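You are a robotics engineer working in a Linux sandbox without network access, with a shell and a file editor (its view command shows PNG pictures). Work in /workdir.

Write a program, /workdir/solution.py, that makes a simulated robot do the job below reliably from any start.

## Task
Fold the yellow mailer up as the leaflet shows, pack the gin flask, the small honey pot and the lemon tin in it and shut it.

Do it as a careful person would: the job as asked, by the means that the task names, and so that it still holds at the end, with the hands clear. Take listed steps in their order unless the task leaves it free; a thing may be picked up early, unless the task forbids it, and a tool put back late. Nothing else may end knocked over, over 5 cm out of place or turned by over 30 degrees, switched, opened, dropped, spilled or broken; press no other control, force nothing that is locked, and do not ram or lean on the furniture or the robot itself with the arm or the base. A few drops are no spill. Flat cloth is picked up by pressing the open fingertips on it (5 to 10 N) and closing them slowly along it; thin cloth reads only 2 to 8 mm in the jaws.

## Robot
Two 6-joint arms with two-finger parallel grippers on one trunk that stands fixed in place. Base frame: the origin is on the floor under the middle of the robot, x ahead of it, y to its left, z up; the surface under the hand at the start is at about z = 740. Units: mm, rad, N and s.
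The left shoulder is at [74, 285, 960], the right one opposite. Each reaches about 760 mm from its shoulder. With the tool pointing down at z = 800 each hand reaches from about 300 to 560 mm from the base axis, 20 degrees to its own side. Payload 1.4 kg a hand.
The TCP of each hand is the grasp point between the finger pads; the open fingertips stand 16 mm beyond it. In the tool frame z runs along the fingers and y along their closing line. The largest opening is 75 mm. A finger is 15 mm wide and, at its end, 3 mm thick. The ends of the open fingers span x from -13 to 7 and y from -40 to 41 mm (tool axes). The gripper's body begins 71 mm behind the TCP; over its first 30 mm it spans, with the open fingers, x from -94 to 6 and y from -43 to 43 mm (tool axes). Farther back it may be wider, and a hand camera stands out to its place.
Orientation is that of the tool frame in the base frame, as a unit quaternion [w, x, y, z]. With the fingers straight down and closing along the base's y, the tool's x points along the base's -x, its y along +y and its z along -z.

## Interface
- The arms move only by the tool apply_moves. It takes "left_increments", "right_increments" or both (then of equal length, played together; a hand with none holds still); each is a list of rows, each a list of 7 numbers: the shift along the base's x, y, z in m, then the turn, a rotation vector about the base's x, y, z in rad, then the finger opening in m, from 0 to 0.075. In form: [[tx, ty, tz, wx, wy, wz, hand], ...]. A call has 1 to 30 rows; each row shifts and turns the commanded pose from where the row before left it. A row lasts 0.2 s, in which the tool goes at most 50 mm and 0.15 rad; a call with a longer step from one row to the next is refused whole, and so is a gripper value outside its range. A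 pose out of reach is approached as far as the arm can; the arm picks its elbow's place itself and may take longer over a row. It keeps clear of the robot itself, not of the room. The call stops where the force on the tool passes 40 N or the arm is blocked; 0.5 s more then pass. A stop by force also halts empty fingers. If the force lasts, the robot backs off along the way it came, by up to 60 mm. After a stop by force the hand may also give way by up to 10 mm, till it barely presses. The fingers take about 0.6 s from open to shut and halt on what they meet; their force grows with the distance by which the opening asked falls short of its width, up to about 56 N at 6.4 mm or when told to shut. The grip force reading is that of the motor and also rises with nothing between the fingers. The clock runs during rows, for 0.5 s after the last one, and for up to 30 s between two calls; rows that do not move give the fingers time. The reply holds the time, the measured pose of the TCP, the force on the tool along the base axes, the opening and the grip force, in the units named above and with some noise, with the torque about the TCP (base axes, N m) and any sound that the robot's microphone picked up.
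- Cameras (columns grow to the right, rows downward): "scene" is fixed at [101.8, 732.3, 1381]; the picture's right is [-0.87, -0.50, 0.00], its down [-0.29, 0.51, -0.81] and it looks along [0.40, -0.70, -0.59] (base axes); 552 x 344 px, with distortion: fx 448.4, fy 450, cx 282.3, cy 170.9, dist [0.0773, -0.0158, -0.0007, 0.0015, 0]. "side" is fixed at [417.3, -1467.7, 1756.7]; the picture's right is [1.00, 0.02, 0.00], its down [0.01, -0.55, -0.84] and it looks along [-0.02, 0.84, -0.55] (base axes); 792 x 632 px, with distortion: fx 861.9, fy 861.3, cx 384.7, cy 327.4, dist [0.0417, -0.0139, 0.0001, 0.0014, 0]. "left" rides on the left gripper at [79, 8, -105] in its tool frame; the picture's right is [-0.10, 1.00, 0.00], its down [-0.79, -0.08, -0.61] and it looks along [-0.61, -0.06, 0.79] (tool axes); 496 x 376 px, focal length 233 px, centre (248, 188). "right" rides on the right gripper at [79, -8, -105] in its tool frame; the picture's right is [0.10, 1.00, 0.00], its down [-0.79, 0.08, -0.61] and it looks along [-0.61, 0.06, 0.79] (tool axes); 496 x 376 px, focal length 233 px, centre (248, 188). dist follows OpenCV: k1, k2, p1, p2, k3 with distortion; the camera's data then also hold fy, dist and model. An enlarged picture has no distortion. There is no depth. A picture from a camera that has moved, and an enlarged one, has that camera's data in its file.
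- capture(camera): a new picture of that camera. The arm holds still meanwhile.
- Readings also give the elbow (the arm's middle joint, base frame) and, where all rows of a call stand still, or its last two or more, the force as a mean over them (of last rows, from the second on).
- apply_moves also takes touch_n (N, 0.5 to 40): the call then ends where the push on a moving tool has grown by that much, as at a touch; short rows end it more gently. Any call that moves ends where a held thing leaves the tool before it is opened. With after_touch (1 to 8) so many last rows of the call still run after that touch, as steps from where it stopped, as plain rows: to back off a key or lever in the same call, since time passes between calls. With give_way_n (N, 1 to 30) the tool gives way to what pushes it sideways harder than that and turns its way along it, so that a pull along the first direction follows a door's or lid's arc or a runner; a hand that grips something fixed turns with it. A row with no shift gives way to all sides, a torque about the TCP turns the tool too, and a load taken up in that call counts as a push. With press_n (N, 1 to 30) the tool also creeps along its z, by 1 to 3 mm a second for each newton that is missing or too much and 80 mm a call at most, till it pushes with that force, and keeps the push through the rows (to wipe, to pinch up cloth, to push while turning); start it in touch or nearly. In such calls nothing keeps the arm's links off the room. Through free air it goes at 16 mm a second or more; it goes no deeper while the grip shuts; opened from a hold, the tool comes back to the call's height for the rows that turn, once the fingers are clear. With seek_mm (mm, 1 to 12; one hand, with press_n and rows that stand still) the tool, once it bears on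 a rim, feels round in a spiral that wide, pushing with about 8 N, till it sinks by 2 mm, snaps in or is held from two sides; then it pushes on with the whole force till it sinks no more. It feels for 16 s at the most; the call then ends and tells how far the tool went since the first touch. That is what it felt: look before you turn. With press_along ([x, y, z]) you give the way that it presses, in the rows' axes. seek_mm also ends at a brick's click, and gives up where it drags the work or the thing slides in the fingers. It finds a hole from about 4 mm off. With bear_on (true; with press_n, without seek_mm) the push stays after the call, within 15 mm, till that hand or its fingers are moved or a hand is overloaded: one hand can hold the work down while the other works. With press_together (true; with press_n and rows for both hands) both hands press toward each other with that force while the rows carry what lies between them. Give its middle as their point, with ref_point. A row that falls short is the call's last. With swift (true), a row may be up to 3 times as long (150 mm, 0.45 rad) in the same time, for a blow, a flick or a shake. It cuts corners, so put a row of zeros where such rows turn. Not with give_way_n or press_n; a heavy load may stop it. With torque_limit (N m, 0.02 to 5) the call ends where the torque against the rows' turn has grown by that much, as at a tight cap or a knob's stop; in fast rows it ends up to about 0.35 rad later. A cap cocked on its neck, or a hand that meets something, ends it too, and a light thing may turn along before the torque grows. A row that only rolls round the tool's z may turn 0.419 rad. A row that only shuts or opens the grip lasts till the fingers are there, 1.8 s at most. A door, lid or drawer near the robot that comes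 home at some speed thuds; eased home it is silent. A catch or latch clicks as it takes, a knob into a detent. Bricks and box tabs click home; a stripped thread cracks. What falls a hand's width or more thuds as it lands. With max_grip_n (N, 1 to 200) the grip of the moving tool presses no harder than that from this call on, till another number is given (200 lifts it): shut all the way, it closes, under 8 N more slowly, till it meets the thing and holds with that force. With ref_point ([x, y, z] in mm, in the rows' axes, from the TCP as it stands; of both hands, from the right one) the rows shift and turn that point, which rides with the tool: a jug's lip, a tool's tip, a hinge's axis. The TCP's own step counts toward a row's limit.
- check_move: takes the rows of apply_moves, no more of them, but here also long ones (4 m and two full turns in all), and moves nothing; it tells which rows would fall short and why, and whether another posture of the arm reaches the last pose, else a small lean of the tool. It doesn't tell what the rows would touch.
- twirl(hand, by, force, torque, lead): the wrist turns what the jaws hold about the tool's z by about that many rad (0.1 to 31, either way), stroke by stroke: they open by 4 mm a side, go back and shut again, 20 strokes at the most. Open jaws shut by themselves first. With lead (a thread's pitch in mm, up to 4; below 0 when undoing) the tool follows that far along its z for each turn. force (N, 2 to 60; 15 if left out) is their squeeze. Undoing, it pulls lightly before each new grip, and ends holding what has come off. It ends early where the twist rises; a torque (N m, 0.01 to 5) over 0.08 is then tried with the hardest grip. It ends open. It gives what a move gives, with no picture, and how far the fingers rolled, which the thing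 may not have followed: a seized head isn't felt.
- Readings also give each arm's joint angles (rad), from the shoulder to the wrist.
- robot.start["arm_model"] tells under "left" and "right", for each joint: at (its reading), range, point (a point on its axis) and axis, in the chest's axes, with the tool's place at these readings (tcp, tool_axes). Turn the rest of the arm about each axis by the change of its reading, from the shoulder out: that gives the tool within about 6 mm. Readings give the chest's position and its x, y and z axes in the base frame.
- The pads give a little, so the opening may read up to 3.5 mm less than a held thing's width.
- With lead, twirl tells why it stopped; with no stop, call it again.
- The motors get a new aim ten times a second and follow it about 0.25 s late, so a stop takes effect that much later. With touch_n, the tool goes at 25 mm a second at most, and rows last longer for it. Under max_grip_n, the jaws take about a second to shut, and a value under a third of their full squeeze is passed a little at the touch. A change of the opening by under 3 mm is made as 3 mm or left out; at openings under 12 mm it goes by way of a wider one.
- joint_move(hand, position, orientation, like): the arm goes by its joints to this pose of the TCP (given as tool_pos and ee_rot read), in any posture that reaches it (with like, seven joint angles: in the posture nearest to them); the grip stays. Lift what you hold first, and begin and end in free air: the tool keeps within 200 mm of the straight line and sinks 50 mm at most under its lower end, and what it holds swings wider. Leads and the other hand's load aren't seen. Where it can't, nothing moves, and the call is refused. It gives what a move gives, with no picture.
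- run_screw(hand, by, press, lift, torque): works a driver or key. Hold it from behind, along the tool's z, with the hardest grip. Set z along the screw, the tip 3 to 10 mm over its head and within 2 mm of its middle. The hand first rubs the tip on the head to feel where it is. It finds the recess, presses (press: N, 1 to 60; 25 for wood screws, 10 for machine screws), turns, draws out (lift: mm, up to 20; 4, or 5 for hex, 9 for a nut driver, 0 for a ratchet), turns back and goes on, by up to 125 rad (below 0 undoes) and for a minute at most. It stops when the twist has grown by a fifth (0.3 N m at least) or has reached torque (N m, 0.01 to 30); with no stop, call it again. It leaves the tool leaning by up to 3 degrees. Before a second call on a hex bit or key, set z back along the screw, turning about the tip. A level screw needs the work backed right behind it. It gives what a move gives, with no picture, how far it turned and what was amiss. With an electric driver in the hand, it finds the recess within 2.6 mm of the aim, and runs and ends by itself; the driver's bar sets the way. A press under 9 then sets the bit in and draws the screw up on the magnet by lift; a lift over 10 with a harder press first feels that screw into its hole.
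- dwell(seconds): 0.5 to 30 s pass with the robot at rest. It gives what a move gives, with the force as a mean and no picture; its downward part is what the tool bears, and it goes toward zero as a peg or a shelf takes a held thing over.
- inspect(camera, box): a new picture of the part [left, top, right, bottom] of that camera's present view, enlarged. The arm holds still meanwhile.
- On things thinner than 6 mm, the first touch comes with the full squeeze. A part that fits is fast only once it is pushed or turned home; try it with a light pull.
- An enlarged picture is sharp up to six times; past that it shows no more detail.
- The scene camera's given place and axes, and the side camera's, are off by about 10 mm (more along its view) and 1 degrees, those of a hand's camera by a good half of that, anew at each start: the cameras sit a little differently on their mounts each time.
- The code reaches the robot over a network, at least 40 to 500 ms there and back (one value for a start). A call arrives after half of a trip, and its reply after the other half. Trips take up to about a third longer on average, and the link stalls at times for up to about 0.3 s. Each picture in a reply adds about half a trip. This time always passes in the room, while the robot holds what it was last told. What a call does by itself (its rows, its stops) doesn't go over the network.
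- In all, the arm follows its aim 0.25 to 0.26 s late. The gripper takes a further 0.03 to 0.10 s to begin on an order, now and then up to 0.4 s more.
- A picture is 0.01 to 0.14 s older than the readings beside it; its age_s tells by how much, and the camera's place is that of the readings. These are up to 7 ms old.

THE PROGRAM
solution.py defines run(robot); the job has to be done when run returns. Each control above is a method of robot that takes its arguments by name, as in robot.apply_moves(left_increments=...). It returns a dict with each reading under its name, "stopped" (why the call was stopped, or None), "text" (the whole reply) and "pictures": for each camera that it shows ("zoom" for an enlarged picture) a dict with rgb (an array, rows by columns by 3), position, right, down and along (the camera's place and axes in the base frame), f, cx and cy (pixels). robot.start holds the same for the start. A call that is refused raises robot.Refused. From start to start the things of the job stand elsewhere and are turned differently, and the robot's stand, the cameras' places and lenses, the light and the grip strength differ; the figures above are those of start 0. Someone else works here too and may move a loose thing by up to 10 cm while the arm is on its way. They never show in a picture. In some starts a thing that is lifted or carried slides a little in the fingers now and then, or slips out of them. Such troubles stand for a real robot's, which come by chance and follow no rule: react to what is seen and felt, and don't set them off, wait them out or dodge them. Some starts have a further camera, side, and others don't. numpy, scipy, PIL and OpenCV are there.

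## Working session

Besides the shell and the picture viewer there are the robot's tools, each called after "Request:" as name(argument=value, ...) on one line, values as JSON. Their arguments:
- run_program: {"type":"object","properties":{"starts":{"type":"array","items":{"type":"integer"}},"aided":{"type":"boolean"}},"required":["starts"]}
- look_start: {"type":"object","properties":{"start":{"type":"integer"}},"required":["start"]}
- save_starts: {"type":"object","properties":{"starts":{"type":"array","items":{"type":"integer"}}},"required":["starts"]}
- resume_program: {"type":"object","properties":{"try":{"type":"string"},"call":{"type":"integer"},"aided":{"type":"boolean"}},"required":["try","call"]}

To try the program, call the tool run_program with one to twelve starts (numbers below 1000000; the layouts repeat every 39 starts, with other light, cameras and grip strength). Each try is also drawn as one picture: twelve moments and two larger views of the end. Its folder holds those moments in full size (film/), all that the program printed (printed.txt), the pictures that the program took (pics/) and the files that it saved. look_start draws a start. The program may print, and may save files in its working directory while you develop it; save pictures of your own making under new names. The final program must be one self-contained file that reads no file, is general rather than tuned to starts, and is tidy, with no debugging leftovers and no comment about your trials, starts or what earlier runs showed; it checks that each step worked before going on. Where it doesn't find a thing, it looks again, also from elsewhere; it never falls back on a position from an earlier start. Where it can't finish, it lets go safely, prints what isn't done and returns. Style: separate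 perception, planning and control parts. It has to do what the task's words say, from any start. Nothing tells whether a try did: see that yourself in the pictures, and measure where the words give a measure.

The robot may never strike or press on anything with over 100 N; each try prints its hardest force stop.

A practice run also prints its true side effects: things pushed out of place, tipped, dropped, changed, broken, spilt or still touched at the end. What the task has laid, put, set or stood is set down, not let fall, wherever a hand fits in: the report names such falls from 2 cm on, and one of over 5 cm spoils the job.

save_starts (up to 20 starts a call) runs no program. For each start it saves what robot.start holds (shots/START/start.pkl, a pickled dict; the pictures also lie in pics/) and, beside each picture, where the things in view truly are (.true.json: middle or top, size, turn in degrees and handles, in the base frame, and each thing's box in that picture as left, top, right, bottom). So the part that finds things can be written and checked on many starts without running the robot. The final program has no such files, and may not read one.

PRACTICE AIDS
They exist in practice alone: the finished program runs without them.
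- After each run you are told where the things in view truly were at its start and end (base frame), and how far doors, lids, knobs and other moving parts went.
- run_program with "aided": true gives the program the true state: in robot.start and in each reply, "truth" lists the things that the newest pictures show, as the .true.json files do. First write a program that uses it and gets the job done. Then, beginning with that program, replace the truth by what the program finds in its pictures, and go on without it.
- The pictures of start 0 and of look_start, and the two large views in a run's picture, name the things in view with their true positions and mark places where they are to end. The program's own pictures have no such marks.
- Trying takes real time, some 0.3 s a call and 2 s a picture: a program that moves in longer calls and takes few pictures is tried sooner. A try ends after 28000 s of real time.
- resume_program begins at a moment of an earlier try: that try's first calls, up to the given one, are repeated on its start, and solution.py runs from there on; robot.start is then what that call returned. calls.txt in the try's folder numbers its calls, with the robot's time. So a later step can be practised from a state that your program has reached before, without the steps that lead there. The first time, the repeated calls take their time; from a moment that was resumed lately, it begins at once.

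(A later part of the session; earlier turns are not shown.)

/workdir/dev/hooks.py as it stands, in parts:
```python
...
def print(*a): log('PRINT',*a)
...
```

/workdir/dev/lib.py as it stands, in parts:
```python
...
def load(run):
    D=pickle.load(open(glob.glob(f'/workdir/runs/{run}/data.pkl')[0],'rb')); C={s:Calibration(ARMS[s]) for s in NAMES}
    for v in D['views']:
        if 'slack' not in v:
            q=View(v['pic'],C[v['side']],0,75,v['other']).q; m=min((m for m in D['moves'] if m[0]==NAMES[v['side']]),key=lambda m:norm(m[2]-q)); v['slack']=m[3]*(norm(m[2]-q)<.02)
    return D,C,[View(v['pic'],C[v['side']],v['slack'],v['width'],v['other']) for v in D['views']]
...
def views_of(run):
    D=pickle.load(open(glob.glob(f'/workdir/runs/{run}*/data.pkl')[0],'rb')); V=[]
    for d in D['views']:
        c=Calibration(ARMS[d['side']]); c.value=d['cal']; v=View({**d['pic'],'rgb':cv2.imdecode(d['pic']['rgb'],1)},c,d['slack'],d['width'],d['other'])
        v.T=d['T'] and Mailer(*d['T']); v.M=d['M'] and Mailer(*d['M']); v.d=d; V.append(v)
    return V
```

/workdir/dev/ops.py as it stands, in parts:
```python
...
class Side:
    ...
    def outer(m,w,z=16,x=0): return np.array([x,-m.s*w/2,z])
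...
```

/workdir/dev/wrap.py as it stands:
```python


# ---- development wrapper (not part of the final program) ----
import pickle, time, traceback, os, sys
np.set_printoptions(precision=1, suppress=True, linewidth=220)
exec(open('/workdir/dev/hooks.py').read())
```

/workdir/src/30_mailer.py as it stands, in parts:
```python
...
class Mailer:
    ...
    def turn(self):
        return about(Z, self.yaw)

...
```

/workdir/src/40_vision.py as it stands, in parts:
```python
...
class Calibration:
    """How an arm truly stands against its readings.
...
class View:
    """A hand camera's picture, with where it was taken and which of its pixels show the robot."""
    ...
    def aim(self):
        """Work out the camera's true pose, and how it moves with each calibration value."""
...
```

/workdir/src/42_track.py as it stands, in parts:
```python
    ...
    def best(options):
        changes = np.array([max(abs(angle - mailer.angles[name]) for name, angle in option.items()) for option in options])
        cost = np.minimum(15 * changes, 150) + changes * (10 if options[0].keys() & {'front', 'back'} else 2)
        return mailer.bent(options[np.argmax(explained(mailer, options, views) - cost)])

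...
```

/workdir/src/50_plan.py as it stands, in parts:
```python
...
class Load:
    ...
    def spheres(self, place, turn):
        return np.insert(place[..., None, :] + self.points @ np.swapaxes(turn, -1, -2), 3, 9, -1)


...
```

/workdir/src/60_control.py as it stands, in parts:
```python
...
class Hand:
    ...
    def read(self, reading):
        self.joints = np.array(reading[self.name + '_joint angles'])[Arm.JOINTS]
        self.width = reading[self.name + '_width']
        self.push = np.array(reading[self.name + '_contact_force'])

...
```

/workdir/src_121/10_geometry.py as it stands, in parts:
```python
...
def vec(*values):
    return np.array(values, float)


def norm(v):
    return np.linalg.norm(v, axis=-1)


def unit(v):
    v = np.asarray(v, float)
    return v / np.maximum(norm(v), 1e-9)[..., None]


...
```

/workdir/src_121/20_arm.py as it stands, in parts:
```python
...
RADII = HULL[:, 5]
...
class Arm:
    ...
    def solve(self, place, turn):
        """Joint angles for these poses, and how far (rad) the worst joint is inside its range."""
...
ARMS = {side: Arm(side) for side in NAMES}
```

View /workdir/v/a.png

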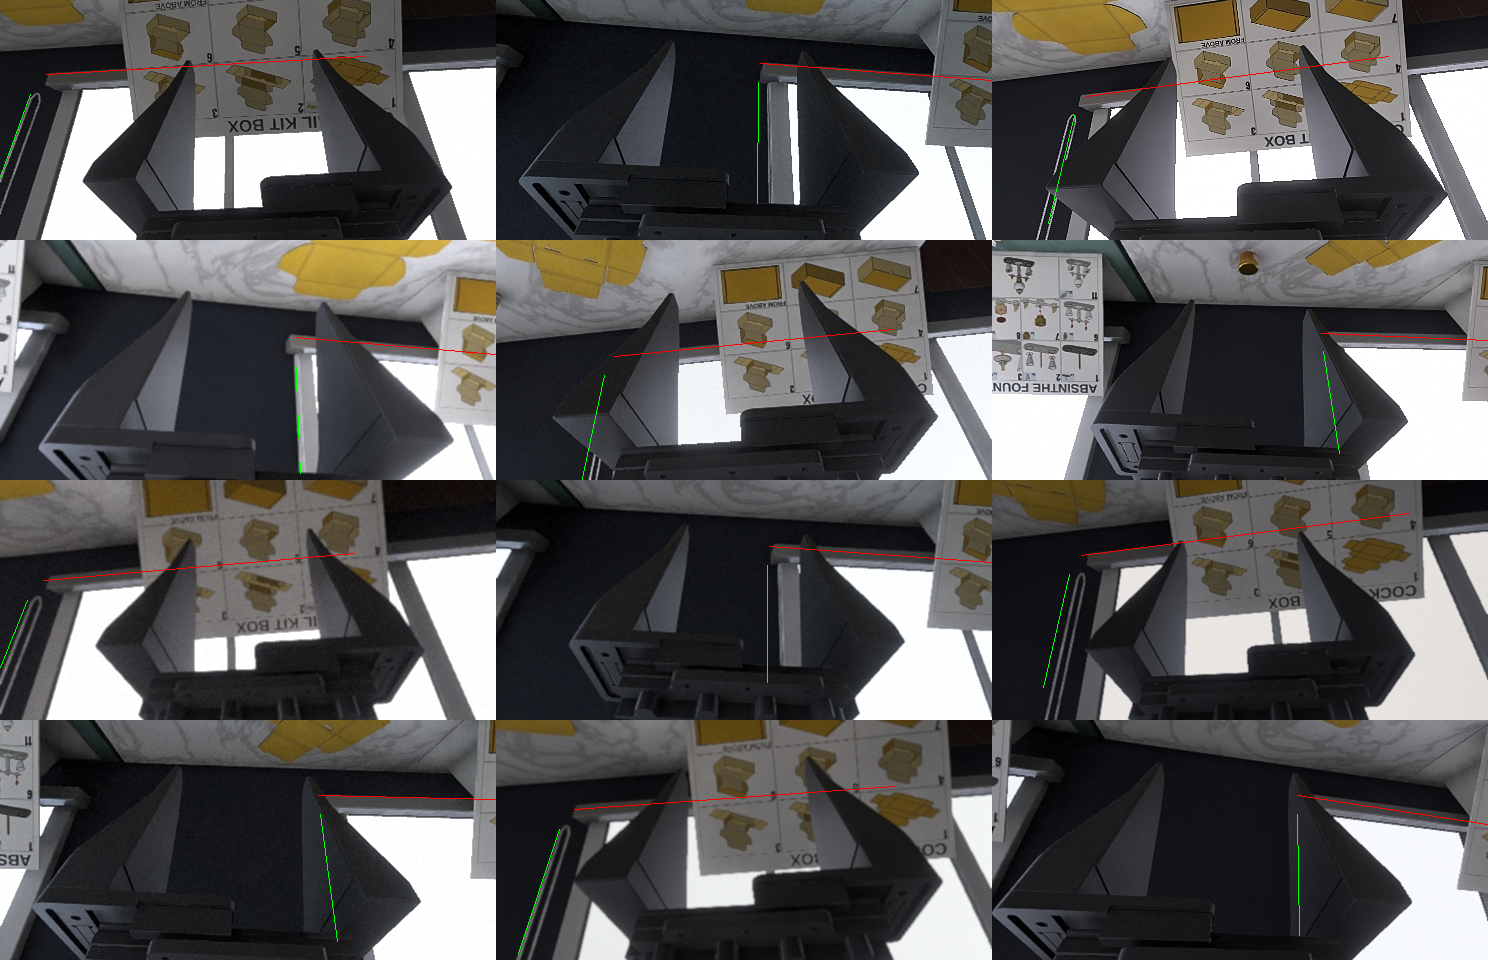

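```bash
cd /workdir && python3 - <<'E'
exec(open('/workdir/dev/lib.py').read())
V=views_of('138_start152')
cal={v.d['side']:v.d['cal'] for v in V[60:]}
def ray(v,px):
    v.calibration.value=cal[v.d['side']]; v.aim()
    d=unit(v.turn@np.r_[(np.array(px)-v.middle)/v.focal,1]); return v.place,d
R=[ray(V[3],(38,227)),ray(V[5],(304,194))]
A=sum(np.eye(3)-np.outer(d,d) for p,d in R); B=sum((np.eye(3)-np.outer(d,d))@p for p,d in R); x=np.linalg.solve(A,B)
print(x.round(),[norm(np.cross(x-p,d)).round() for p,d in R])
E
cat dev/sim.py; sed -n 60,203p src/50_plan.py
```

```text
[ 606. -146.  899.] [np.float64(1.0), np.float64(1.0)]
# offline planning check: the whole job on perfect rehearsal rigs
exec(open('/workdir/dev/lib.py').read())
import traceback
class Dry(Rehearsal):
    def __init__(s,rig): s.world,s.hands,s.heard,s.trace=rig.world,rig.hands,'',[]; s.rows=0; s.tries=rig.tries; s.caution=0
    route=Rig.route
    def travel(s,*a): Rig.travel(s,*a)
    def play(s,plans,*a): Rehearsal.play(s,plans,*a); s.rows+=len(list(plans.values())[0][0])+a[1]+3
def describe(k): return k.func.__name__+' '+' '.join(f'{a[0]}={np.round(b[-1]) if a=="poses" else np.round([b.x,b.y]) if a=="target" else b}' for a,b in k.keywords.items())
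def layout(k):
    W=pickle.load(open('/workdir/dev/worlds.pkl','rb'))[k]; T=truths(k); m=T['yellow mailer']
    w=World(Mailer(*m['centre'][:2],m['yaw']),{n:Thing(n,*T[t]['centre'][:2],T[t]['yaw']+90) for n,t in TN.items()},counter=W[0])
    w.fixtures=[Block('wall',vec(w.counter[1]+100,0,TABLE),vec(100,1000,600)),leaflet_block(*W[1])]; return w
def dry(k,verbose=True):
    r=Rig(Fake(k)); r.world=layout(k); r=Dry(r); out=[]; t0=time.time()
    for s in NAMES: r.hands[s].goal=resting(s); r.hands[s].q=ARMS[s].solve(resting(s).place,resting(s).turn)[0]
    for i in range(60):
        for s in NAMES: step_back(r,s)
        w=next_work(r)
        if not w: break
        t=time.time()
        try: sk=plan(r,w); out.append(describe(sk)+' %.1fs'%(time.time()-t)); sk(r)
        except Setback as e: out.append('FAIL '+w.name+' '+str(e)+str([(f.name,f.lineno) for f in traceback.extract_tb(e.__traceback__)][1:])); break
    print(k,'rows',r.rows,'cpu %.0f'%(time.time()-t0),'n',len(out),'slides',sum('slide' in o for o in out),'parks',sum('park' in o for o in out),r.world.mailer.pose,out[-1] if 'FAIL' in out[-1] else '')
    if verbose: print('\n'.join('   '+o for o in out))
    return r
if __name__=='__main__':
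    for k in map(int,sys.argv[2:]): dry(k,sys.argv[1]=='v')

class Router:
    """Finds a way for one arm, straight in its joints or over a few stops, that touches nothing."""
    MARGIN = 14
    LEVERS = vec(420, 450, 350, 230, 190, 90)
    LOW, HIGH = Arm.LOW + vec(0.05, 0.05, 0.45, 0.05, 0.25, 0.05), Arm.HIGH - vec(0.05, 0.05, 0.05, 0.05, 0.25, 0.05)

    def __init__(self, arm, offsets, width, blocks, other, load=None):
        self.arm, self.offsets, self.width, self.blocks, self.other, self.load = arm, offsets, width, blocks, other, load
        self.ends = self.tight = None

    def gaps(self, q):
        centres = self.arm.spheres(q, self.width)
        gap = np.minimum(clearance(centres, RADII, self.blocks), (centres[..., 2] - RADII).min(-1) - TABLE)
        if self.load:
            carried = self.load.spheres(*self.arm.pose(q))
            gap = np.minimum(gap, clearance(carried[..., :3], carried[..., 3], self.blocks))
            gap = np.minimum(gap, (carried[..., 2] - carried[..., 3]).min(-1) - TABLE)
        return np.minimum(gap, np.minimum(body_gap(self.arm, q - self.offsets), arm_gap(centres, self.other) - 8) + 6)

    def line(self, a, b):
        count = int(np.abs(b - a) @ self.LEVERS / 26) + 1
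        return a + (b - a) * np.linspace(0, 1, count + 1)[:, None]

    def reach(self, a, b):
        """How far the arm gets on the line from a to b; the margin is waived near the ends of the route."""
        q = self.line(a, b)
        away = norm(self.arm.pose(q)[0][:, None] - self.ends)
        free = self.gaps(q) >= np.minimum(self.MARGIN, (self.tight - 2 + 0.2 * away).min(1))
        return b if free.all() else q[max(free.argmin() - 1, 0)]

    def route(self, start, end):
        """The stops, as joint angles, on a way from start to end; or None."""
        ends = np.array([start, end])
        (self.ends, turns), self.tight = self.arm.pose(ends), self.gaps(ends)
        if self.reach(start, end) is end:
            return [end]
        trees = [[start]], [[end]]
        for tree, place, turn in zip(trees, self.ends, turns):
            shifts = [h * Z - d * turn[:, 2] for d, h in ((0, 50), (0, 130), (60, 0), (60, 70), (120, 0))]
            stops, room = self.arm.solve(place + np.array(shifts), np.array([turn] * len(shifts)))
            tree += [tree[0] + [self.reach(tree[0][0], stop)] for stop in stops[room > 0.02]]
        pairs = sorted(itertools.product(*trees), key=lambda pair: self.length(pair[0] + pair[1][::-1]))
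        stops = next((a + b[::-1] for a, b in pairs[:20] if self.reach(a[-1], b[-1]) is b[-1]), None) or self.search(trees)
        return stops and self.shorten(stops)[1:]

    def length(self, stops):
        return norm(np.diff(stops, axis=0) * self.LEVERS).sum()

    def search(self, trees):
        """Grow branches from both ends until they meet."""
        def nearest(tree, q):
            return tree[int(norm((vec(*(branch[-1] for branch in tree)) - q) * self.LEVERS).argmin())]

        random = np.random.default_rng(0)
        for k in range(900):
            tree, other = trees[k % 2], trees[1 - k % 2]
            aim = np.clip(tree[random.integers(len(tree))][-1] + 0.3 * random.normal(size=6), self.LOW, self.HIGH)
            branch = nearest(tree, aim)
            tree.append(branch + [self.reach(branch[-1], aim)])
            meeting = nearest(other, tree[-1][-1])
            if self.reach(tree[-1][-1], meeting[-1]) is meeting[-1]:
                return (tree[-1] + meeting[::-1])[::1 - 2 * (k % 2)]
        return None

    def shorten(self, stops):
        """Pull each stop toward its neighbours as far as the way stays free, or leave it out."""
        for _ in range(3):
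            kept = stops[:1]
            for stop, after in zip(stops[1:-1], stops[2:]):
                if self.reach(kept[-1], after) is not after:
                    pulled = (stop + share * ((kept[-1] + after) / 2 - stop) for share in (0.5, 0.2))
                    kept.append(next((q for q in pulled if self.reach(kept[-1], q) is q and self.reach(q, after) is after), stop))
            stops = kept + stops[-1:]
        return stops


def viewpoints(arm, target, turns, distances):
    """Hand poses whose camera sees the target in the free upper part of its picture."""
    turns = np.array([turn for turn in turns for _ in distances])
    reach = np.tile(distances, len(turns) // len(distances))[:, None]
    places = target - reach * (turns @ unit(vec(-0.4, 0, 1))) - turns @ arm.camera[0]
    return places, turns

def attitudes(side, yaw, pitch):
    """Hand orientations to look from, those nearest to the given one first."""
    triples = itertools.product((0, 30, -30, 50, 70, 90, -60), (10, 25, 40, -10), (0, 25, -25))
    triples = sorted(triples, key=lambda t: abs(t[0] - yaw) + 1.5 * abs(t[1] - pitch) + 1.5 * abs(t[2]))
    return [tool(side * yaw, pitch, side * roll) for yaw, pitch, roll in triples]


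# ======================================================================================
# Planning: where to lay the mailer and the things
# ======================================================================================

def pose_gap(a, b):
    """How far apart two poses of the mailer are, roughly in mm at its rim."""
    return norm(a[..., :2] - b[..., :2]) + 3 * np.abs(wrap(a[..., 2] - b[..., 2]))


def pose_line(a, b):
    """Poses that lead from a to b."""
    change = np.r_[b[:2] - a[:2], wrap(b[2] - a[2])]
    return a + change * np.linspace(0, 1, int(pose_gap(a, b) / 22) + 2)[1:, None]


def placed(points, poses):
    """Points of the mailer's frame, at each of these poses."""
    return points @ np.swapaxes(about(Z, poses[:, 2]), 1, 2) + (poses * [1, 1, 0] + (TABLE + CARD / 2) * Z)[:, None]


def pose_room(world, poses):
    """The room that the mailer, folded as it is, has at each pose: to the fixtures and on the counter."""
    corners = np.vstack([np.vstack([o, (o + np.roll(o, 1, 0)) / 2]) for o in world.mailer.at(0, 0, 0).outlines()])
    rim = placed(corners - (TABLE + CARD / 2) * Z, poses)
    support = placed(PANELS['base'][3], poses)[..., 0].min(1) - world.counter[0] + 25
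    return np.minimum(clearance(rim, 0, world.fixtures + [TRUNK]), support)


def poses_near(world, wanted, spacing):
    """The poses at which the mailer has room, those nearest to the wanted one first."""
    spans = (-60, 101, 20), (-200, 121, 25), (-40, 41, 10)
    offsets = np.array(list(itertools.product(*(np.arange(low, high, step * spacing) for low, high, step in spans))), float)
    poses = wanted + offsets
    poses = poses[np.argsort(pose_gap(poses, wanted) + 0.5 * np.abs(offsets[:, 0]))]
    for chunk in np.array_split(poses, len(poses) // 64):
        yield from chunk[pose_room(world, chunk) > 14 * spacing]


def slides(world, target):
    """Ways to slide the mailer to a pose without meeting a fixture, as arrays of poses; the shortest first."""
    start = world.mailer.pose
    least = min(6, pose_room(world, start[None])[0] - 1)
    middle = pose_line(start, target)
    middle = middle[len(middle) // 2]
    stops = [middle + offset for offset in itertools.product(range(-120, 81, 40), range(-160, 161, 40), (-30, 0, 30))]
    stops += [np.r_[start[:2], target[2]], np.r_[target[:2], start[2]]]
    stops.sort(key=lambda stop: pose_gap(start, stop) + pose_gap(stop, target))
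    for legs in [[target]] + [[stop, target] for stop in stops]:
        poses = np.vstack([pose_line(a, b) for a, b in zip([start] + legs, legs)])
        if pose_room(world, poses).min() >= least:
            yield poses
```

```bash
cd /workdir && cat > /tmp/c.py <<'E'
exec(open('/workdir/dev/lib.py').read())
for d in sorted(sum((glob.glob(f'/workdir/runs/{r}_start*') for r in (124,129,131,136,138)),[])):
    D=pickle.load(open(d+'/data.pkl','rb')); best=(1e3,)
    C=D['world']['counter']; cord=vec(C[1]-89,C[3]-644)
    for c in D.get('cmd',[]):
        S=ARMS[c[1]].spheres(c[4],30); x=norm(np.c_[S[:,:2]-cord,np.maximum(899-S[:,2],0)])-RADII; k=x.argmin()
        if x[k]<best[0]: best=(x[k],k,(S[k]-[*cord,0]).round(),c[-1],c[0])
    print(d[-12:],int(d.split('start')[1])%39,'gap %.0f'%best[0],np.round(C),best[1:])
E
python3 /tmp/c.py | sort -k4 -n | head -12; grep -l "outside" runs/1*/log.txt | head; grep -n "STOP" runs/129_start45/log.txt | head -3
```

```text
/129_start45 6 gap -23 [ 150.  692. -552.  597.] (np.int64(7), array([  1., -11., 996.]), 'pinch_ear', 233)
138_start142 25 gap -13 [ 155.  698. -654.  492.] (np.int64(7), array([ -6., -20., 992.]), 'pinch_ear', 292)
/131_start72 33 gap -9 [ 150.  683. -558.  567.] (np.int64(7), array([  3., -25., 968.]), 'pinch_ear', 80)
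138_start152 35 gap -7 [ 150.  695. -645.  498.] (np.int64(7), array([-22., -15., 924.]), 'plant_behind', 835)
136_start103 25 gap -5 [ 155.  698. -654.  492.] (np.int64(7), array([-12., -26., 944.]), 'pinch_ear', 286)
/131_start61 22 gap -4 [ 197.  742. -447.  639.] (np.int64(22), array([ -4.,  -8., 893.]), 'let_go', 77)
/124_start23 23 gap 5 [ 191.  731. -609.  492.] (np.int64(7), array([-38.,   8., 938.]), 'crease_ear', 196)
138_start140 23 gap 8 [ 191.  731. -624.  495.] (np.int64(7), array([-41.,  11., 940.]), 'crease_ear', 143)
138_start119 2 gap 9 [ 197.  742. -570.  552.] (np.int64(7), array([-17., -40., 939.]), 'pick', 74)
s/124_start2 2 gap 9 [ 194.  739. -549.  555.] (np.int64(7), array([-15., -41., 936.]), 'pick', 73)
/129_start53 14 gap 12 [ 188.  728. -504.  600.] (np.int64(7), array([-46.,  -7., 996.]), 'pinch_ear', 323)
s/124_start9 9 gap 14 [ 191.  736. -459.  591.] (np.int64(7), array([-48.,   1., 990.]), 'pinch_ear', 215)
runs/138_start142/log.txt
26:346 STOP in row 2 (left hand): the held thing left the tool; the commanded p [] squeeze_side:2175<roll_side:2163<lock_second_side:2212
```

```bash
cd /workdir && python3 - <<'E'
exec(open('/workdir/dev/lib.py').read())
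for run,px in (('138_start142',(37,203)),('129_start45',(72,216)),('138_start152',(38,227)),('131_start72',(1081-992,573-480+110)),('138_start154',(1075-992,114+110))):
    D=pickle.load(open(f'/workdir/runs/{run}/data.pkl','rb')); C=D['world']['counter']
    cal={v['side']:v['cal'] for v in D['views']}
    e=D['views'][3]; c=Calibration(ARMS[e['side']]); c.value=cal[e['side']]; rgb=cv2.imdecode(e['pic']['rgb'],1); v=View({**e['pic'],'rgb':rgb},c,e['slack'],e['width'],e['other'])
    d=v.turn@np.r_[(np.array(px)-v.middle)/v.focal,1]; p=v.place+d*(C[1]-89-v.place[0])/d[0]
    print(run,p.round(),'pred y',C[3]-644, 'from right',p[1]-C[2])
    if run in('129_start45','138_start142'):
        for c in D['cmd']:
            if c[1]==1 and c[0] in(233,234,235,236,237,238,252,255,256,257,274,292): print('   ',c[0],ARMS[1].spheres(c[4],30)[7].round(),np.round(c[4],2),c[5])
E
```

```text
138_start142 [ 609. -158.  903.] pred y -152.0 from right 496.20470929770374
    237 [ 558. -186.  999.] [0.2 0.7 1.5 0.8 1.6 0. ] [-5.3 -1.7  0. ]
    252 [ 603. -176. 1000.] [0.2 1.  1.  1.2 1.6 0.1] [-16.4  -5.4   2.5]
    255 [ 604. -176. 1000.] [0.2 1.  0.9 1.2 1.6 0.1] [-13.5  -5.4   3.4]
    256 [ 604. -175. 1000.] [0.2 1.  0.9 1.2 1.6 0.1] [-18.   -7.2   4.7]
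    257 [ 604. -175.  999.] [0.2 1.  0.9 1.2 1.6 0.1] [-16.3  -6.1   7.3]
    274 [ 604. -173.  994.] [0.2 1.  1.  1.2 1.6 0.1] [-24.5  -8.1   3.6]
    292 [ 603. -172.  992.] [0.2 1.  0.9 1.2 1.6 0.1] [-24.2  -7.3   6.8]
129_start45 [603. -59. 899.] pred y -47.0 from right 492.6578335996194
    233 [604. -58. 996.] [0.4 1.2 0.5 1.4 1.5 0.1] [9.3 2.7 0.5]
    234 [604. -60. 991.] [0.4 1.3 0.5 1.4 1.5 0.1] [5.6 2.8 0.6]
    235 [604. -61. 987.] [0.4 1.2 0.5 1.4 1.5 0.1] [ 7.   3.4 -0.7]
    236 [608. -59. 949.] [0.4 1.3 0.6 1.3 1.5 0.1] [4.1 3.  1.5]
    237 [607. -60. 943.] [0.4 1.3 0.6 1.2 1.5 0.1] [0.1 0.1 0.1]
    238 [ 440. -113.  982.] [ 0.5  0.6  2.1 -0.3  1.6  0.2] [ 7.3  1.4 -0.1]
    255 [ 260. -156.  953.] [ 0.6  0.4  2.9 -1.   1.3 -1.3] [-0.4 -2.5  2.8]
    256 [ 428. -108.  971.] [ 0.5  0.5  2.   0.6  1.1 -1.3] [-6.9 -1.3  0.8]
    274 [ 453. -315. 1042.] [-0.   0.2  2.1  0.2  0.8  0.1] [ 6.6 -0.1 -1.4]
138_start152 [ 606. -145.  900.] pred y -146.0 from right 499.8234948558085
131_start72 [594. -76. 904.] pred y -77.0 from right 482.20098479308746
138_start154 [ 642. -122.  900.] pred y -98.0 from right 487.3017228751202
```

```bash
cd /workdir; wc -l src/*.py; cat dev/opt.py; cat build.sh; cat src/60_control.py
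```

```text
   116 src/10_geometry.py
   112 src/20_arm.py
   165 src/30_mailer.py
   381 src/40_vision.py
    60 src/42_track.py
   158 src/45_find.py
   399 src/50_plan.py
   446 src/60_control.py
   105 src/70_survey.py
    53 src/72_things.py
    96 src/74_flat.py
   185 src/76_walls.py
    62 src/78_pack.py
   170 src/80_lid.py
   234 src/90_job.py
  2742 total
dict(cheat=0,setbacks=4,freeze=0,looks=1,resume=['138'],trace=('stand_walls','crease_side','roll_side','squeeze_side','lower_lid','tuck_in'),until='x')
#!/bin/bash
cd /workdir; cat src/*.py > solution.py
[ "$1" = final ] || cat dev/wrap.py >> solution.py
python3 -c "import ast;ast.parse(open('solution.py').read())"

# ======================================================================================
# Control
# ======================================================================================

class Hand:
    """The state of one arm's control. Its soft joints are led by their friction and the wanted push."""
    STIFFNESS = vec(80, 80, 80, 12, 10, 10) * 1000
    FRICTION = vec(5, 11, 9, 7.5, 7, 5.5) / 1000

    def __init__(self, side, reading):
        self.arm, self.name = ARMS[side], NAMES[side]
        self.calibration = Calibration(self.arm)
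        self.lag, self.bias, self.load = self.FRICTION.copy(), np.zeros(6), None
        self.read(reading)
        self.reset(self.width)

    def read(self, reading):
        self.joints = np.array(reading[self.name + '_joint angles'])[Arm.JOINTS]
        self.width = reading[self.name + '_width']
        self.push = np.array(reading[self.name + '_contact_force'])

    def true_joints(self):
        return self.joints + self.calibration.offsets(self.joints) - Calibration.PLAY * self.slack

    def reset(self, width):
        """Take up the arm where it is, as the robot does after a stop."""
        self.command, self.slack, self.bias = self.joints.copy(), np.zeros(6), np.zeros(6)
        self.doubt = 0.6
        self.rebase(width)

    def rebase(self, width):
        self.q = self.true_joints()
        self.goal = Goal(*self.arm.pose(self.q), width, NO_FORCE)

    def tip(self, at=NO_FORCE):
        place, turn = self.pose()
        return place + turn @ at

    def pose(self):
        return self.arm.pose(self.true_joints())

    def holds(self):
        """Whether the load is still between the fingers."""
        return self.width > self.load.thing.size[1] - 8

    def opening(self, width):
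        """How far the fingers stand apart when told this width."""
        return np.maximum(width, self.load.thing.size[1] if self.load else 0)

    def spheres(self, q, width):
        return self.arm.spheres(q, self.opening(width))

    def give(self, direction, at):
        """How many mm the hand gives way per newton along a direction."""
        levers = self.arm.levers(self.q, self.goal.place + self.goal.turn @ at)
        return ((levers @ direction) ** 2 / self.STIFFNESS).sum()

    def commands(self, path, forces):
        """Joint commands that make the arm follow these true joint angles and push with these forces."""
        slack, slacks = self.slack, []
        for step in np.diff(np.vstack([self.q, path]), axis=0):
            slack = np.clip(slack + step / 0.002, -1, 1)
            slacks.append(slack)
        torque = (self.arm.levers(path) @ forces[..., None])[..., 0]
        readings = path - self.calibration.offsets(path - self.calibration.offsets(path))
        commands = readings + (self.lag + Calibration.PLAY) * slacks + self.bias + torque / self.STIFFNESS
        return np.clip(commands, Arm.LOW + 0.015, Arm.HIGH - 0.015), slack

    def adapt(self):
        """Learn friction and sag from where a free move ended, and after a stop what the robot took for its command."""
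        error = np.clip(self.command - self.joints - self.lag * self.slack - self.bias, -0.06, 0.06)
        self.command, self.doubt = self.command - self.doubt * error, self.doubt / (1 + self.doubt)
        error = np.clip(error, -0.012, 0.012)
        self.lag = np.clip(self.lag + 0.07 * error * self.slack, 0.3 * self.FRICTION, 2.2 * self.FRICTION)
        self.bias = self.bias + 0.07 * error


class Rig:
    """Moves the two hands along checked paths and takes pictures with their cameras."""
    ROOM, GAP, SPARE = -0.01, -2, 0

    def __init__(self, robot):
        self.robot, self.world, self.heard, self.hiccups = robot, World(), '', 0
        self.hands, self.tries = {side: Hand(side, robot.start) for side in NAMES}, collections.Counter()
        self.caution = 0

    def hull(self, side):
        hand = self.hands[side]
        return hand.spheres(hand.q, hand.goal.width)

    def move(self, goals, step=25, hold=0, free=False, **options):
        """Lead the hands through their waypoints, side by side; free says that nothing is touched."""
        goals = {side: way if isinstance(way, list) else [way] for side, way in goals.items()}
        last = {side: self.hands[side].goal for side in goals}
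        rows = {side: [] for side in goals}
        for k in range(max(map(len, goals.values()))):
            ahead = {side: way[min(k, len(way) - 1)].after(last[side]) for side, way in goals.items()}
            twist = {side: vector_of(ahead[side].turn @ last[side].turn.T) for side in goals}
            count = max(max(norm(ahead[side].place - last[side].place) / step, norm(twist[side]) / 0.11,
                            norm(ahead[side].force - last[side].force) / 5, 1) for side in goals)
            share = np.linspace(0, 1, int(np.ceil(count)) + 1)[1:]
            for side, (a, b) in ((side, (last[side], ahead[side])) for side in goals):
                rows[side].append((a.place + share[:, None] * (b.place - a.place),
                                   spin(unit(twist[side]), share * norm(twist[side])) @ a.turn,
                                   np.full(len(share), b.width), a.force + share[:, None] * (b.force - a.force)))
            last = ahead
        plans = {}
        for side, parts in rows.items():
            places, turns, widths, forces = (np.concatenate(part) for part in zip(*parts))
            path, room = ARMS[side].solve(places, turns)
            if room.min() < self.ROOM and room[room.argmin():].min() < room[0] - 1e-3 or room[-1] < self.ROOM:
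                raise Infeasible(f'the {NAMES[side]} hand cannot reach')
            plans[side] = path, widths, forces
        self.check(plans)
        self.play(plans, last, hold, free, options)

    def check(self, plans):
        hulls = {side: self.hands[side].spheres(*plans[side][:2]) if side in plans else self.hull(side) for side in NAMES}
        gaps = {'the other arm': arm_gap(hulls[RIGHT], hulls[LEFT]) - 4}
        for side, (path, _, forces) in plans.items():
            commands = self.hands[side].commands(path, forces)[0]
            gaps[f'the robot with its {NAMES[side]} hand'] = body_gap(ARMS[side], commands) - self.SPARE
            gaps[f'the limit of reach of its {NAMES[side]} hand'] = 100 * (commands[:, 2] - Arm.BEND - 0.22) - self.SPARE / 2
            gaps[f'the counter with its {NAMES[side]} hand'] = counter_gap(hulls[side]) - self.SPARE
            gaps[f'a fixture with its {NAMES[side]} hand'] = clearance(hulls[side], RADII, self.world.fixtures) - 6 - self.SPARE
        for what, gap in gaps.items():
            if gap.min() < min(self.GAP, gap[0] - 1) or gap[-1] < min(self.GAP, gap[0]):
                raise Infeasible('a move would meet ' + what)

    def router(self, side, width):
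        hand = self.hands[side]
        return Router(hand.arm, hand.calibration.offsets(hand.q), hand.opening(width), self.world.solids(), self.hull(-side), hand.load)

    def travel(self, side, goal):
        """Bring a hand to a pose through free air, round whatever is in the way."""
        hand = self.hands[side]
        goal = replace(goal, force=NO_FORCE).after(hand.goal)
        end, room = hand.arm.solve(goal.place, goal.turn)
        router = self.router(side, goal.width)
        self.require(room > self.ROOM, f'the {hand.name} hand cannot reach', Infeasible)
        apart = clearance(hand.spheres(end, goal.width), RADII, self.world.fixtures) - 4
        self.require(router.gaps(end) > self.GAP - 4 and min(apart, body_gap(hand.arm, end - router.offsets)) > self.SPARE,
                     f'the {hand.name} hand has no room', Infeasible)
        stops = self.route(router, hand.q, end)
        if stops is None:
            raise Infeasible(f'the {hand.name} hand finds no free way')
        path = np.vstack([router.line(a, b)[1:] for a, b in zip([hand.q] + stops, stops)])
        self.play({side: (path, np.full(len(path), goal.width), np.zeros((len(path), 3)))}, {side: goal}, 0, True, {})

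    def route(self, router, start, end):
        return router.route(start, end)

    def play(self, plans, goals, hold, free, options):
        """Turn joint paths into rows and send them."""
        commands, slacks, rows = {}, {}, []
        for side, (path, widths, forces) in plans.items():
            hand = self.hands[side]
            commands[side], slacks[side] = hand.commands(path, forces)
            places, turns = hand.arm.pose(np.vstack([hand.command, commands[side]]))
            shifts = np.diff(places - TIP * turns[..., 2], axis=0) / 1000
            twists = vector_of(turns[1:] @ np.swapaxes(turns[:-1], 1, 2))
            rows.append(np.column_stack([shifts, twists, np.clip(widths, 0, OPEN) / 1000]))
        rows = np.stack(rows, 1)
        parts = np.maximum(norm(rows[..., :3]) / 0.049, norm(rows[..., 3:6]) / 0.148).max(1).astype(int) + 1
        rows[..., :6] /= parts[:, None, None]
        rows = np.concatenate([np.repeat(rows, parts, 0)] + [rows[-1:] * np.eye(7)[6]] * hold)
        for first in range(0, len(rows), 30):
            stop = self.send({side: rows[first:first + 30, k].tolist() for k, side in enumerate(plans)}, options)
            if stop:
                return self.play(*self.remainder(stop, plans, goals, free), hold, False, options)
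        self.hiccups = 0
        for side, hand in ((side, self.hands[side]) for side in plans):
            hand.command, hand.slack, hand.q, hand.goal = commands[side][-1], slacks[side], plans[side][0][-1], goals[side]
            if free:
                hand.adapt()

    def send(self, rows, options):
        """Send rows; tells what stopped them, if anything did."""
        try:
            reply = self.robot.apply_moves(**{NAMES[side] + '_increments': part for side, part in rows.items()}, **options)
        except self.robot.Refused as refusal:
            raise Setback(f'a move was refused ({refusal})') from refusal
        for hand in self.hands.values():
            hand.read(reply)
            if f'{hand.name} hand out of reach' in reply['text']:
                hand.doubt = 0.9
        self.heard += ' '.join(line for line in reply['text'].split('\n') if line.startswith('heard'))
        return reply['stopped']

    def remainder(self, stop, plans, goals, free):
        """What is left of a move that was stopped.

        It goes on where card only snapped out of the jaws, and more gently where a wanted push came out too hard.
        """
        snapped = 'held thing' in stop and not any(hand.load for hand in self.hands.values())
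        pressed = 'force' in stop and not free and any(norm(goals.get(side, hand.goal).force) > 4 for side, hand in self.hands.items())
        count, share = max(len(path) for path, _, _ in plans.values()), 0.7 if pressed else 1
        plans, goals = dict(plans), dict(goals)
        for side, hand in self.hands.items():
            q, goal = hand.q, goals.get(side, hand.goal)
            hand.reset(goal.width)
            if side not in plans:
                q, goal = (hand.q, replace(hand.goal, force=goal.force)) if pressed else (q, goal)
                plans[side] = [np.array([part] * count) for part in (q, goal.width, goal.force)]
            goals[side] = replace(goal, force=share * goal.force)
        self.hiccups += 1
        if self.hiccups > 3 - pressed or not (snapped or pressed):
            raise Setback(stop.split(' (the readings')[0])
        done = sum(norm(plans[side][0] - hand.q) for side, hand in self.hands.items()).argmin()
        return {side: (path[done:], widths[done:], share * forces[done:]) for side, (path, widths, forces) in plans.items()}, goals

    def settle(self, side, tolerance=1.8):
        """Repeat the last free waypoint until the hand stands on it."""
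        hand = self.hands[side]
        for _ in range(3):
            error = norm(hand.tip() - hand.goal.place)
            if error < tolerance:
                return
            if error > 25:
                raise Setback(f'the {hand.name} hand is held up')
            hand.q, hand.doubt = hand.true_joints(), max(hand.doubt, 0.4 * (error > 4))
            self.move({side: Goal()}, free=True)

    def view(self, side, picture=None):
        """What a hand's camera sees now."""
        hand, other = self.hands[side], self.hands[-side]
        picture = picture or self.robot.capture(camera=hand.name)['pictures'][hand.name]
        q = other.true_joints()
        joints = other.arm.chain(q)[2]
        limbs = np.vstack([np.linspace(joints[k], joints[k + 1], 7) for k in (1, 2)])
        spheres = [np.c_[other.arm.spheres(q, other.width), RADII], np.insert(limbs, 3, 45, 1)]
        if hand.load:
            spheres.append(hand.load.spheres(*hand.pose()))
        return View(picture, hand.calibration, hand.slack, hand.width, np.vstack(spheres))

    def look(self, side, unsure, shift=3., free=False):
        """Bring what is known of the mailer up to date; unsure gives the creases that may be far off.

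        A free hand that sees the mailer well refines its calibration too.
        """
        mailer, hand, view = self.world.mailer, self.hands[side], self.view(side)
        doubt = {**doubts(mailer, shift), **unsure}
        fit = Fit(mailer, doubt, [view])
        self.require(fit.quality > 0.35 or fit.expected < 25, 'the mailer is not as expected')
        if free and fit.quality > 0.7 and fit.found > 40:
            before = hand.true_joints()
            fit = Fit(mailer, doubt, [view], learn=True)
            fit.teach()
            hand.q = hand.q + hand.true_joints() - before
            hand.goal = Goal(*hand.arm.pose(hand.q)).after(hand.goal)
        self.world.mailer = fit.mailer

    def pose(self, side):
        """Where a hand truly is."""
        return self.hands[side].pose()

    def expect(self, mailer):
        self.world.mailer = mailer

    def confirm(self, condition):
        return condition

    def require(self, condition, complaint, kind=Setback):
        if not (condition if kind is Infeasible else self.confirm(condition)):
            raise kind(complaint)

    def spot(self, side, name):
        """Look closely at a thing that a hand is about to take; tells how far it is from where it was."""
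        world, view = self.world, self.view(side)
        thing, colours = world.things.pop(name), Colours(view, world)
        found = polish(thing, [colours])
        if norm(found.foot - thing.foot) > 8 or colours.match(found)[0] < 0.5:
            found = find_things(world.unpacked(), [view], world).get(name)
        self.require(found and norm(found.foot - thing.foot) < 140, f'the {name} is not where it was')
        world.things[name] = found
        return norm(found.foot - thing.foot)

    def keep_clear(self, side, goals, blocks, fingers=True):
        """Make sure that at these waypoints the arm touches none of the blocks, with its fingers or apart from them."""
        hand = self.hands[side]
        goals = [goal.after(hand.goal) for goal in goals]
        q, _ = hand.arm.solve(np.array([goal.place for goal in goals]), np.array([goal.turn for goal in goals]))
        parts = fingers | ~FINGER
        gaps = clearance(hand.spheres(q, [goal.width for goal in goals])[:, parts], RADII[parts], blocks)
        self.require(gaps.min() > self.GAP + self.SPARE / 3, 'the hand has no room', Infeasible)


class Rehearsal(Rig):
    """Goes through a skill without moving, to learn whether it can be done and what room it takes.

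    Margins are wider for a pose that the mailer has yet to be slid to.
    """
    MARGINS = (0.035, 3), (0.05, 6), (0.07, 10)

    def __init__(self, rig, pose=None, things=(), caution=2):
        world = rig.world
        self.world = replace(world, mailer=world.mailer.at(*(world.mailer.pose if pose is None else pose)), packed=dict(world.packed),
                             things={name: thing for name, thing in world.things.items() if name in things})
        self.hands, self.heard, self.trace = {side: copy.copy(hand) for side, hand in rig.hands.items()}, '', []
        self.ROOM, self.SPARE = self.MARGINS[rig.caution % 3 if pose is None else caution]
        self.expect(self.world.mailer)
        for side, hand in self.hands.items() if pose is not None else ():
            hand.goal = resting(side)
            hand.q = hand.arm.solve(hand.goal.place, hand.goal.turn)[0]

    def passes(self, skill):
        try:
            skill(self)
        except Infeasible:
            return False
        return True

    def swept(self):
        """Spheres round all that came low over the counter: x, y, z, radius."""
        parts = [np.insert(part.rim(), 3, 8, 1) if isinstance(part, Mailer) else part for part in self.trace]
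        spheres = np.vstack(parts)
        return spheres[spheres[:, 2] - spheres[:, 3] < TABLE + 60]

    def route(self, router, start, end):
        return [end]

    def travel(self, side, goal):
        count = len(self.trace)
        super().travel(side, goal)
        self.trace[count] = self.trace[count][-len(RADII):]

    def play(self, plans, goals, hold, free, options):
        for side, (path, widths, _) in plans.items():
            hand = self.hands[side]
            hand.q, hand.goal = path[-1], goals[side]
            centres = hand.spheres(path, widths).reshape(-1, 3)
            self.trace.append(np.column_stack([centres, np.tile(RADII, len(path))]))

    def expect(self, mailer):
        self.world.mailer = mailer
        self.trace.append(mailer)

    def pose(self, side):
        return self.hands[side].goal.place, self.hands[side].goal.turn

    def settle(self, side, tolerance=None):
        pass

    def look(self, side, unsure, shift=None, free=None):
        pass

    def spot(self, side, name):
        return 0

    def confirm(self, condition):
        return True


class Stance:
    """One hand at one end of the mailer.

    Skills are written in the mailer's frame, for its right end. A stance mirrors them to the
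    left end, and with flip from front to back.
    """

    def __init__(self, rig, side, end=None, flip=1):
        self.rig, self.side, self.end, self.flip, self.hand = rig, side, end or side, flip, rig.hands[side]
        self.handed = vec(1, self.end * flip, 1)

    @property
    def frame(self):
        return self.rig.world.mailer.turn * [self.end, self.flip, 1]

    @property
    def now(self):
        """The hand's last waypoint."""
        goal, frame = self.hand.goal, self.frame
        return Goal((goal.place - self.rig.world.mailer.centre) @ frame, frame.T @ goal.turn * self.handed, goal.width)

    def lag(self):
        """The way from the hand to its last waypoint."""
        return (self.hand.goal.place - self.rig.pose(self.side)[0]) @ self.frame

    def outward(self, goal):
        """A waypoint of this stance in the base frame."""
        frame, centre = self.frame, self.rig.world.mailer.centre
        maps = dict(place=lambda v: centre + frame @ v, turn=lambda v: frame @ v * self.handed,
                    force=lambda v: frame @ v, at=lambda v: v * self.handed)
        return replace(goal, **{key: f(getattr(goal, key)) for key, f in maps.items() if getattr(goal, key) is not None})

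    def crease(self, name):
        if self.flip < 0:
            name = name.replace('front', 'back') if 'front' in name else name.replace('back', 'front')
        return name if name in PANELS else name + ENDS[self.end]

    def angle(self, name):
        return self.rig.world.mailer.angles[self.crease(name)]

    def expect(self, angles):
        self.rig.expect(self.rig.world.mailer.bent({self.crease(name): angle for name, angle in angles.items()}))

    def look(self, unsure=(), shift=3., free=False):
        self.rig.look(self.side, {self.crease(name): doubt for name, doubt in dict(unsure).items()}, shift, free)

    def move(self, *goals, **options):
        self.rig.move({self.side: [self.outward(goal) for goal in goals]}, **options)

    def travel(self, goal):
        self.rig.travel(self.side, self.outward(goal))

    def approach(self, aim, unsure=(), shift=3., exact=True):
        """Travel to the waypoint that aim() gives and look; if exact, stand where it then is."""
        self.travel(aim())
        self.look(unsure, shift, free=True)
        if exact:
            self.move(aim(), free=True)
            self.rig.settle(self.side)

    def pinch(self, low, high, what):
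        """Shut the fingers and make sure by their opening that they hold something."""
        self.move(Goal(width=0), hold=3, max_grip_n=200)
        self.rig.require(low < self.hand.width < high, f'the fingers missed {what}')

    def release(self, width, distance):
        self.move(Goal(width=width, force=NO_FORCE), hold=2)
        self.move(self.now.back(distance))

    def keep_clear(self, goals, panels, fingers=True):
        blocks = [block for block in self.rig.world.mailer.blocks() if block.name.startswith(panels)]
        self.rig.keep_clear(self.side, [self.outward(goal) for goal in goals], blocks, fingers)

    def follow(self, steps, force=0., most=16.):
        """Push through waypoints, each with its direction, as hard as it takes to keep up with them."""
        for goal, direction in steps:
            self.move(replace(goal, force=force * direction), step=6)
            force = np.clip(force + 0.8 * self.shortfall(goal, direction), 0, most)
        return force

    def shortfall(self, goal, direction):
        """How much more push along a direction it would have taken to get to this waypoint."""
        at = NO_FORCE if goal.at is None else goal.at * self.handed
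        lag = (self.outward(goal).place - self.hand.tip(at)) @ self.frame @ direction
        return lag / self.hand.give(self.frame @ direction, at)


def together(rig, moves, **options):
    """Move both hands at once; moves gives the waypoints for each stance."""
    rig.move({stance.side: [stance.outward(goal) for goal in goals] for stance, goals in moves.items()}, **options)
```

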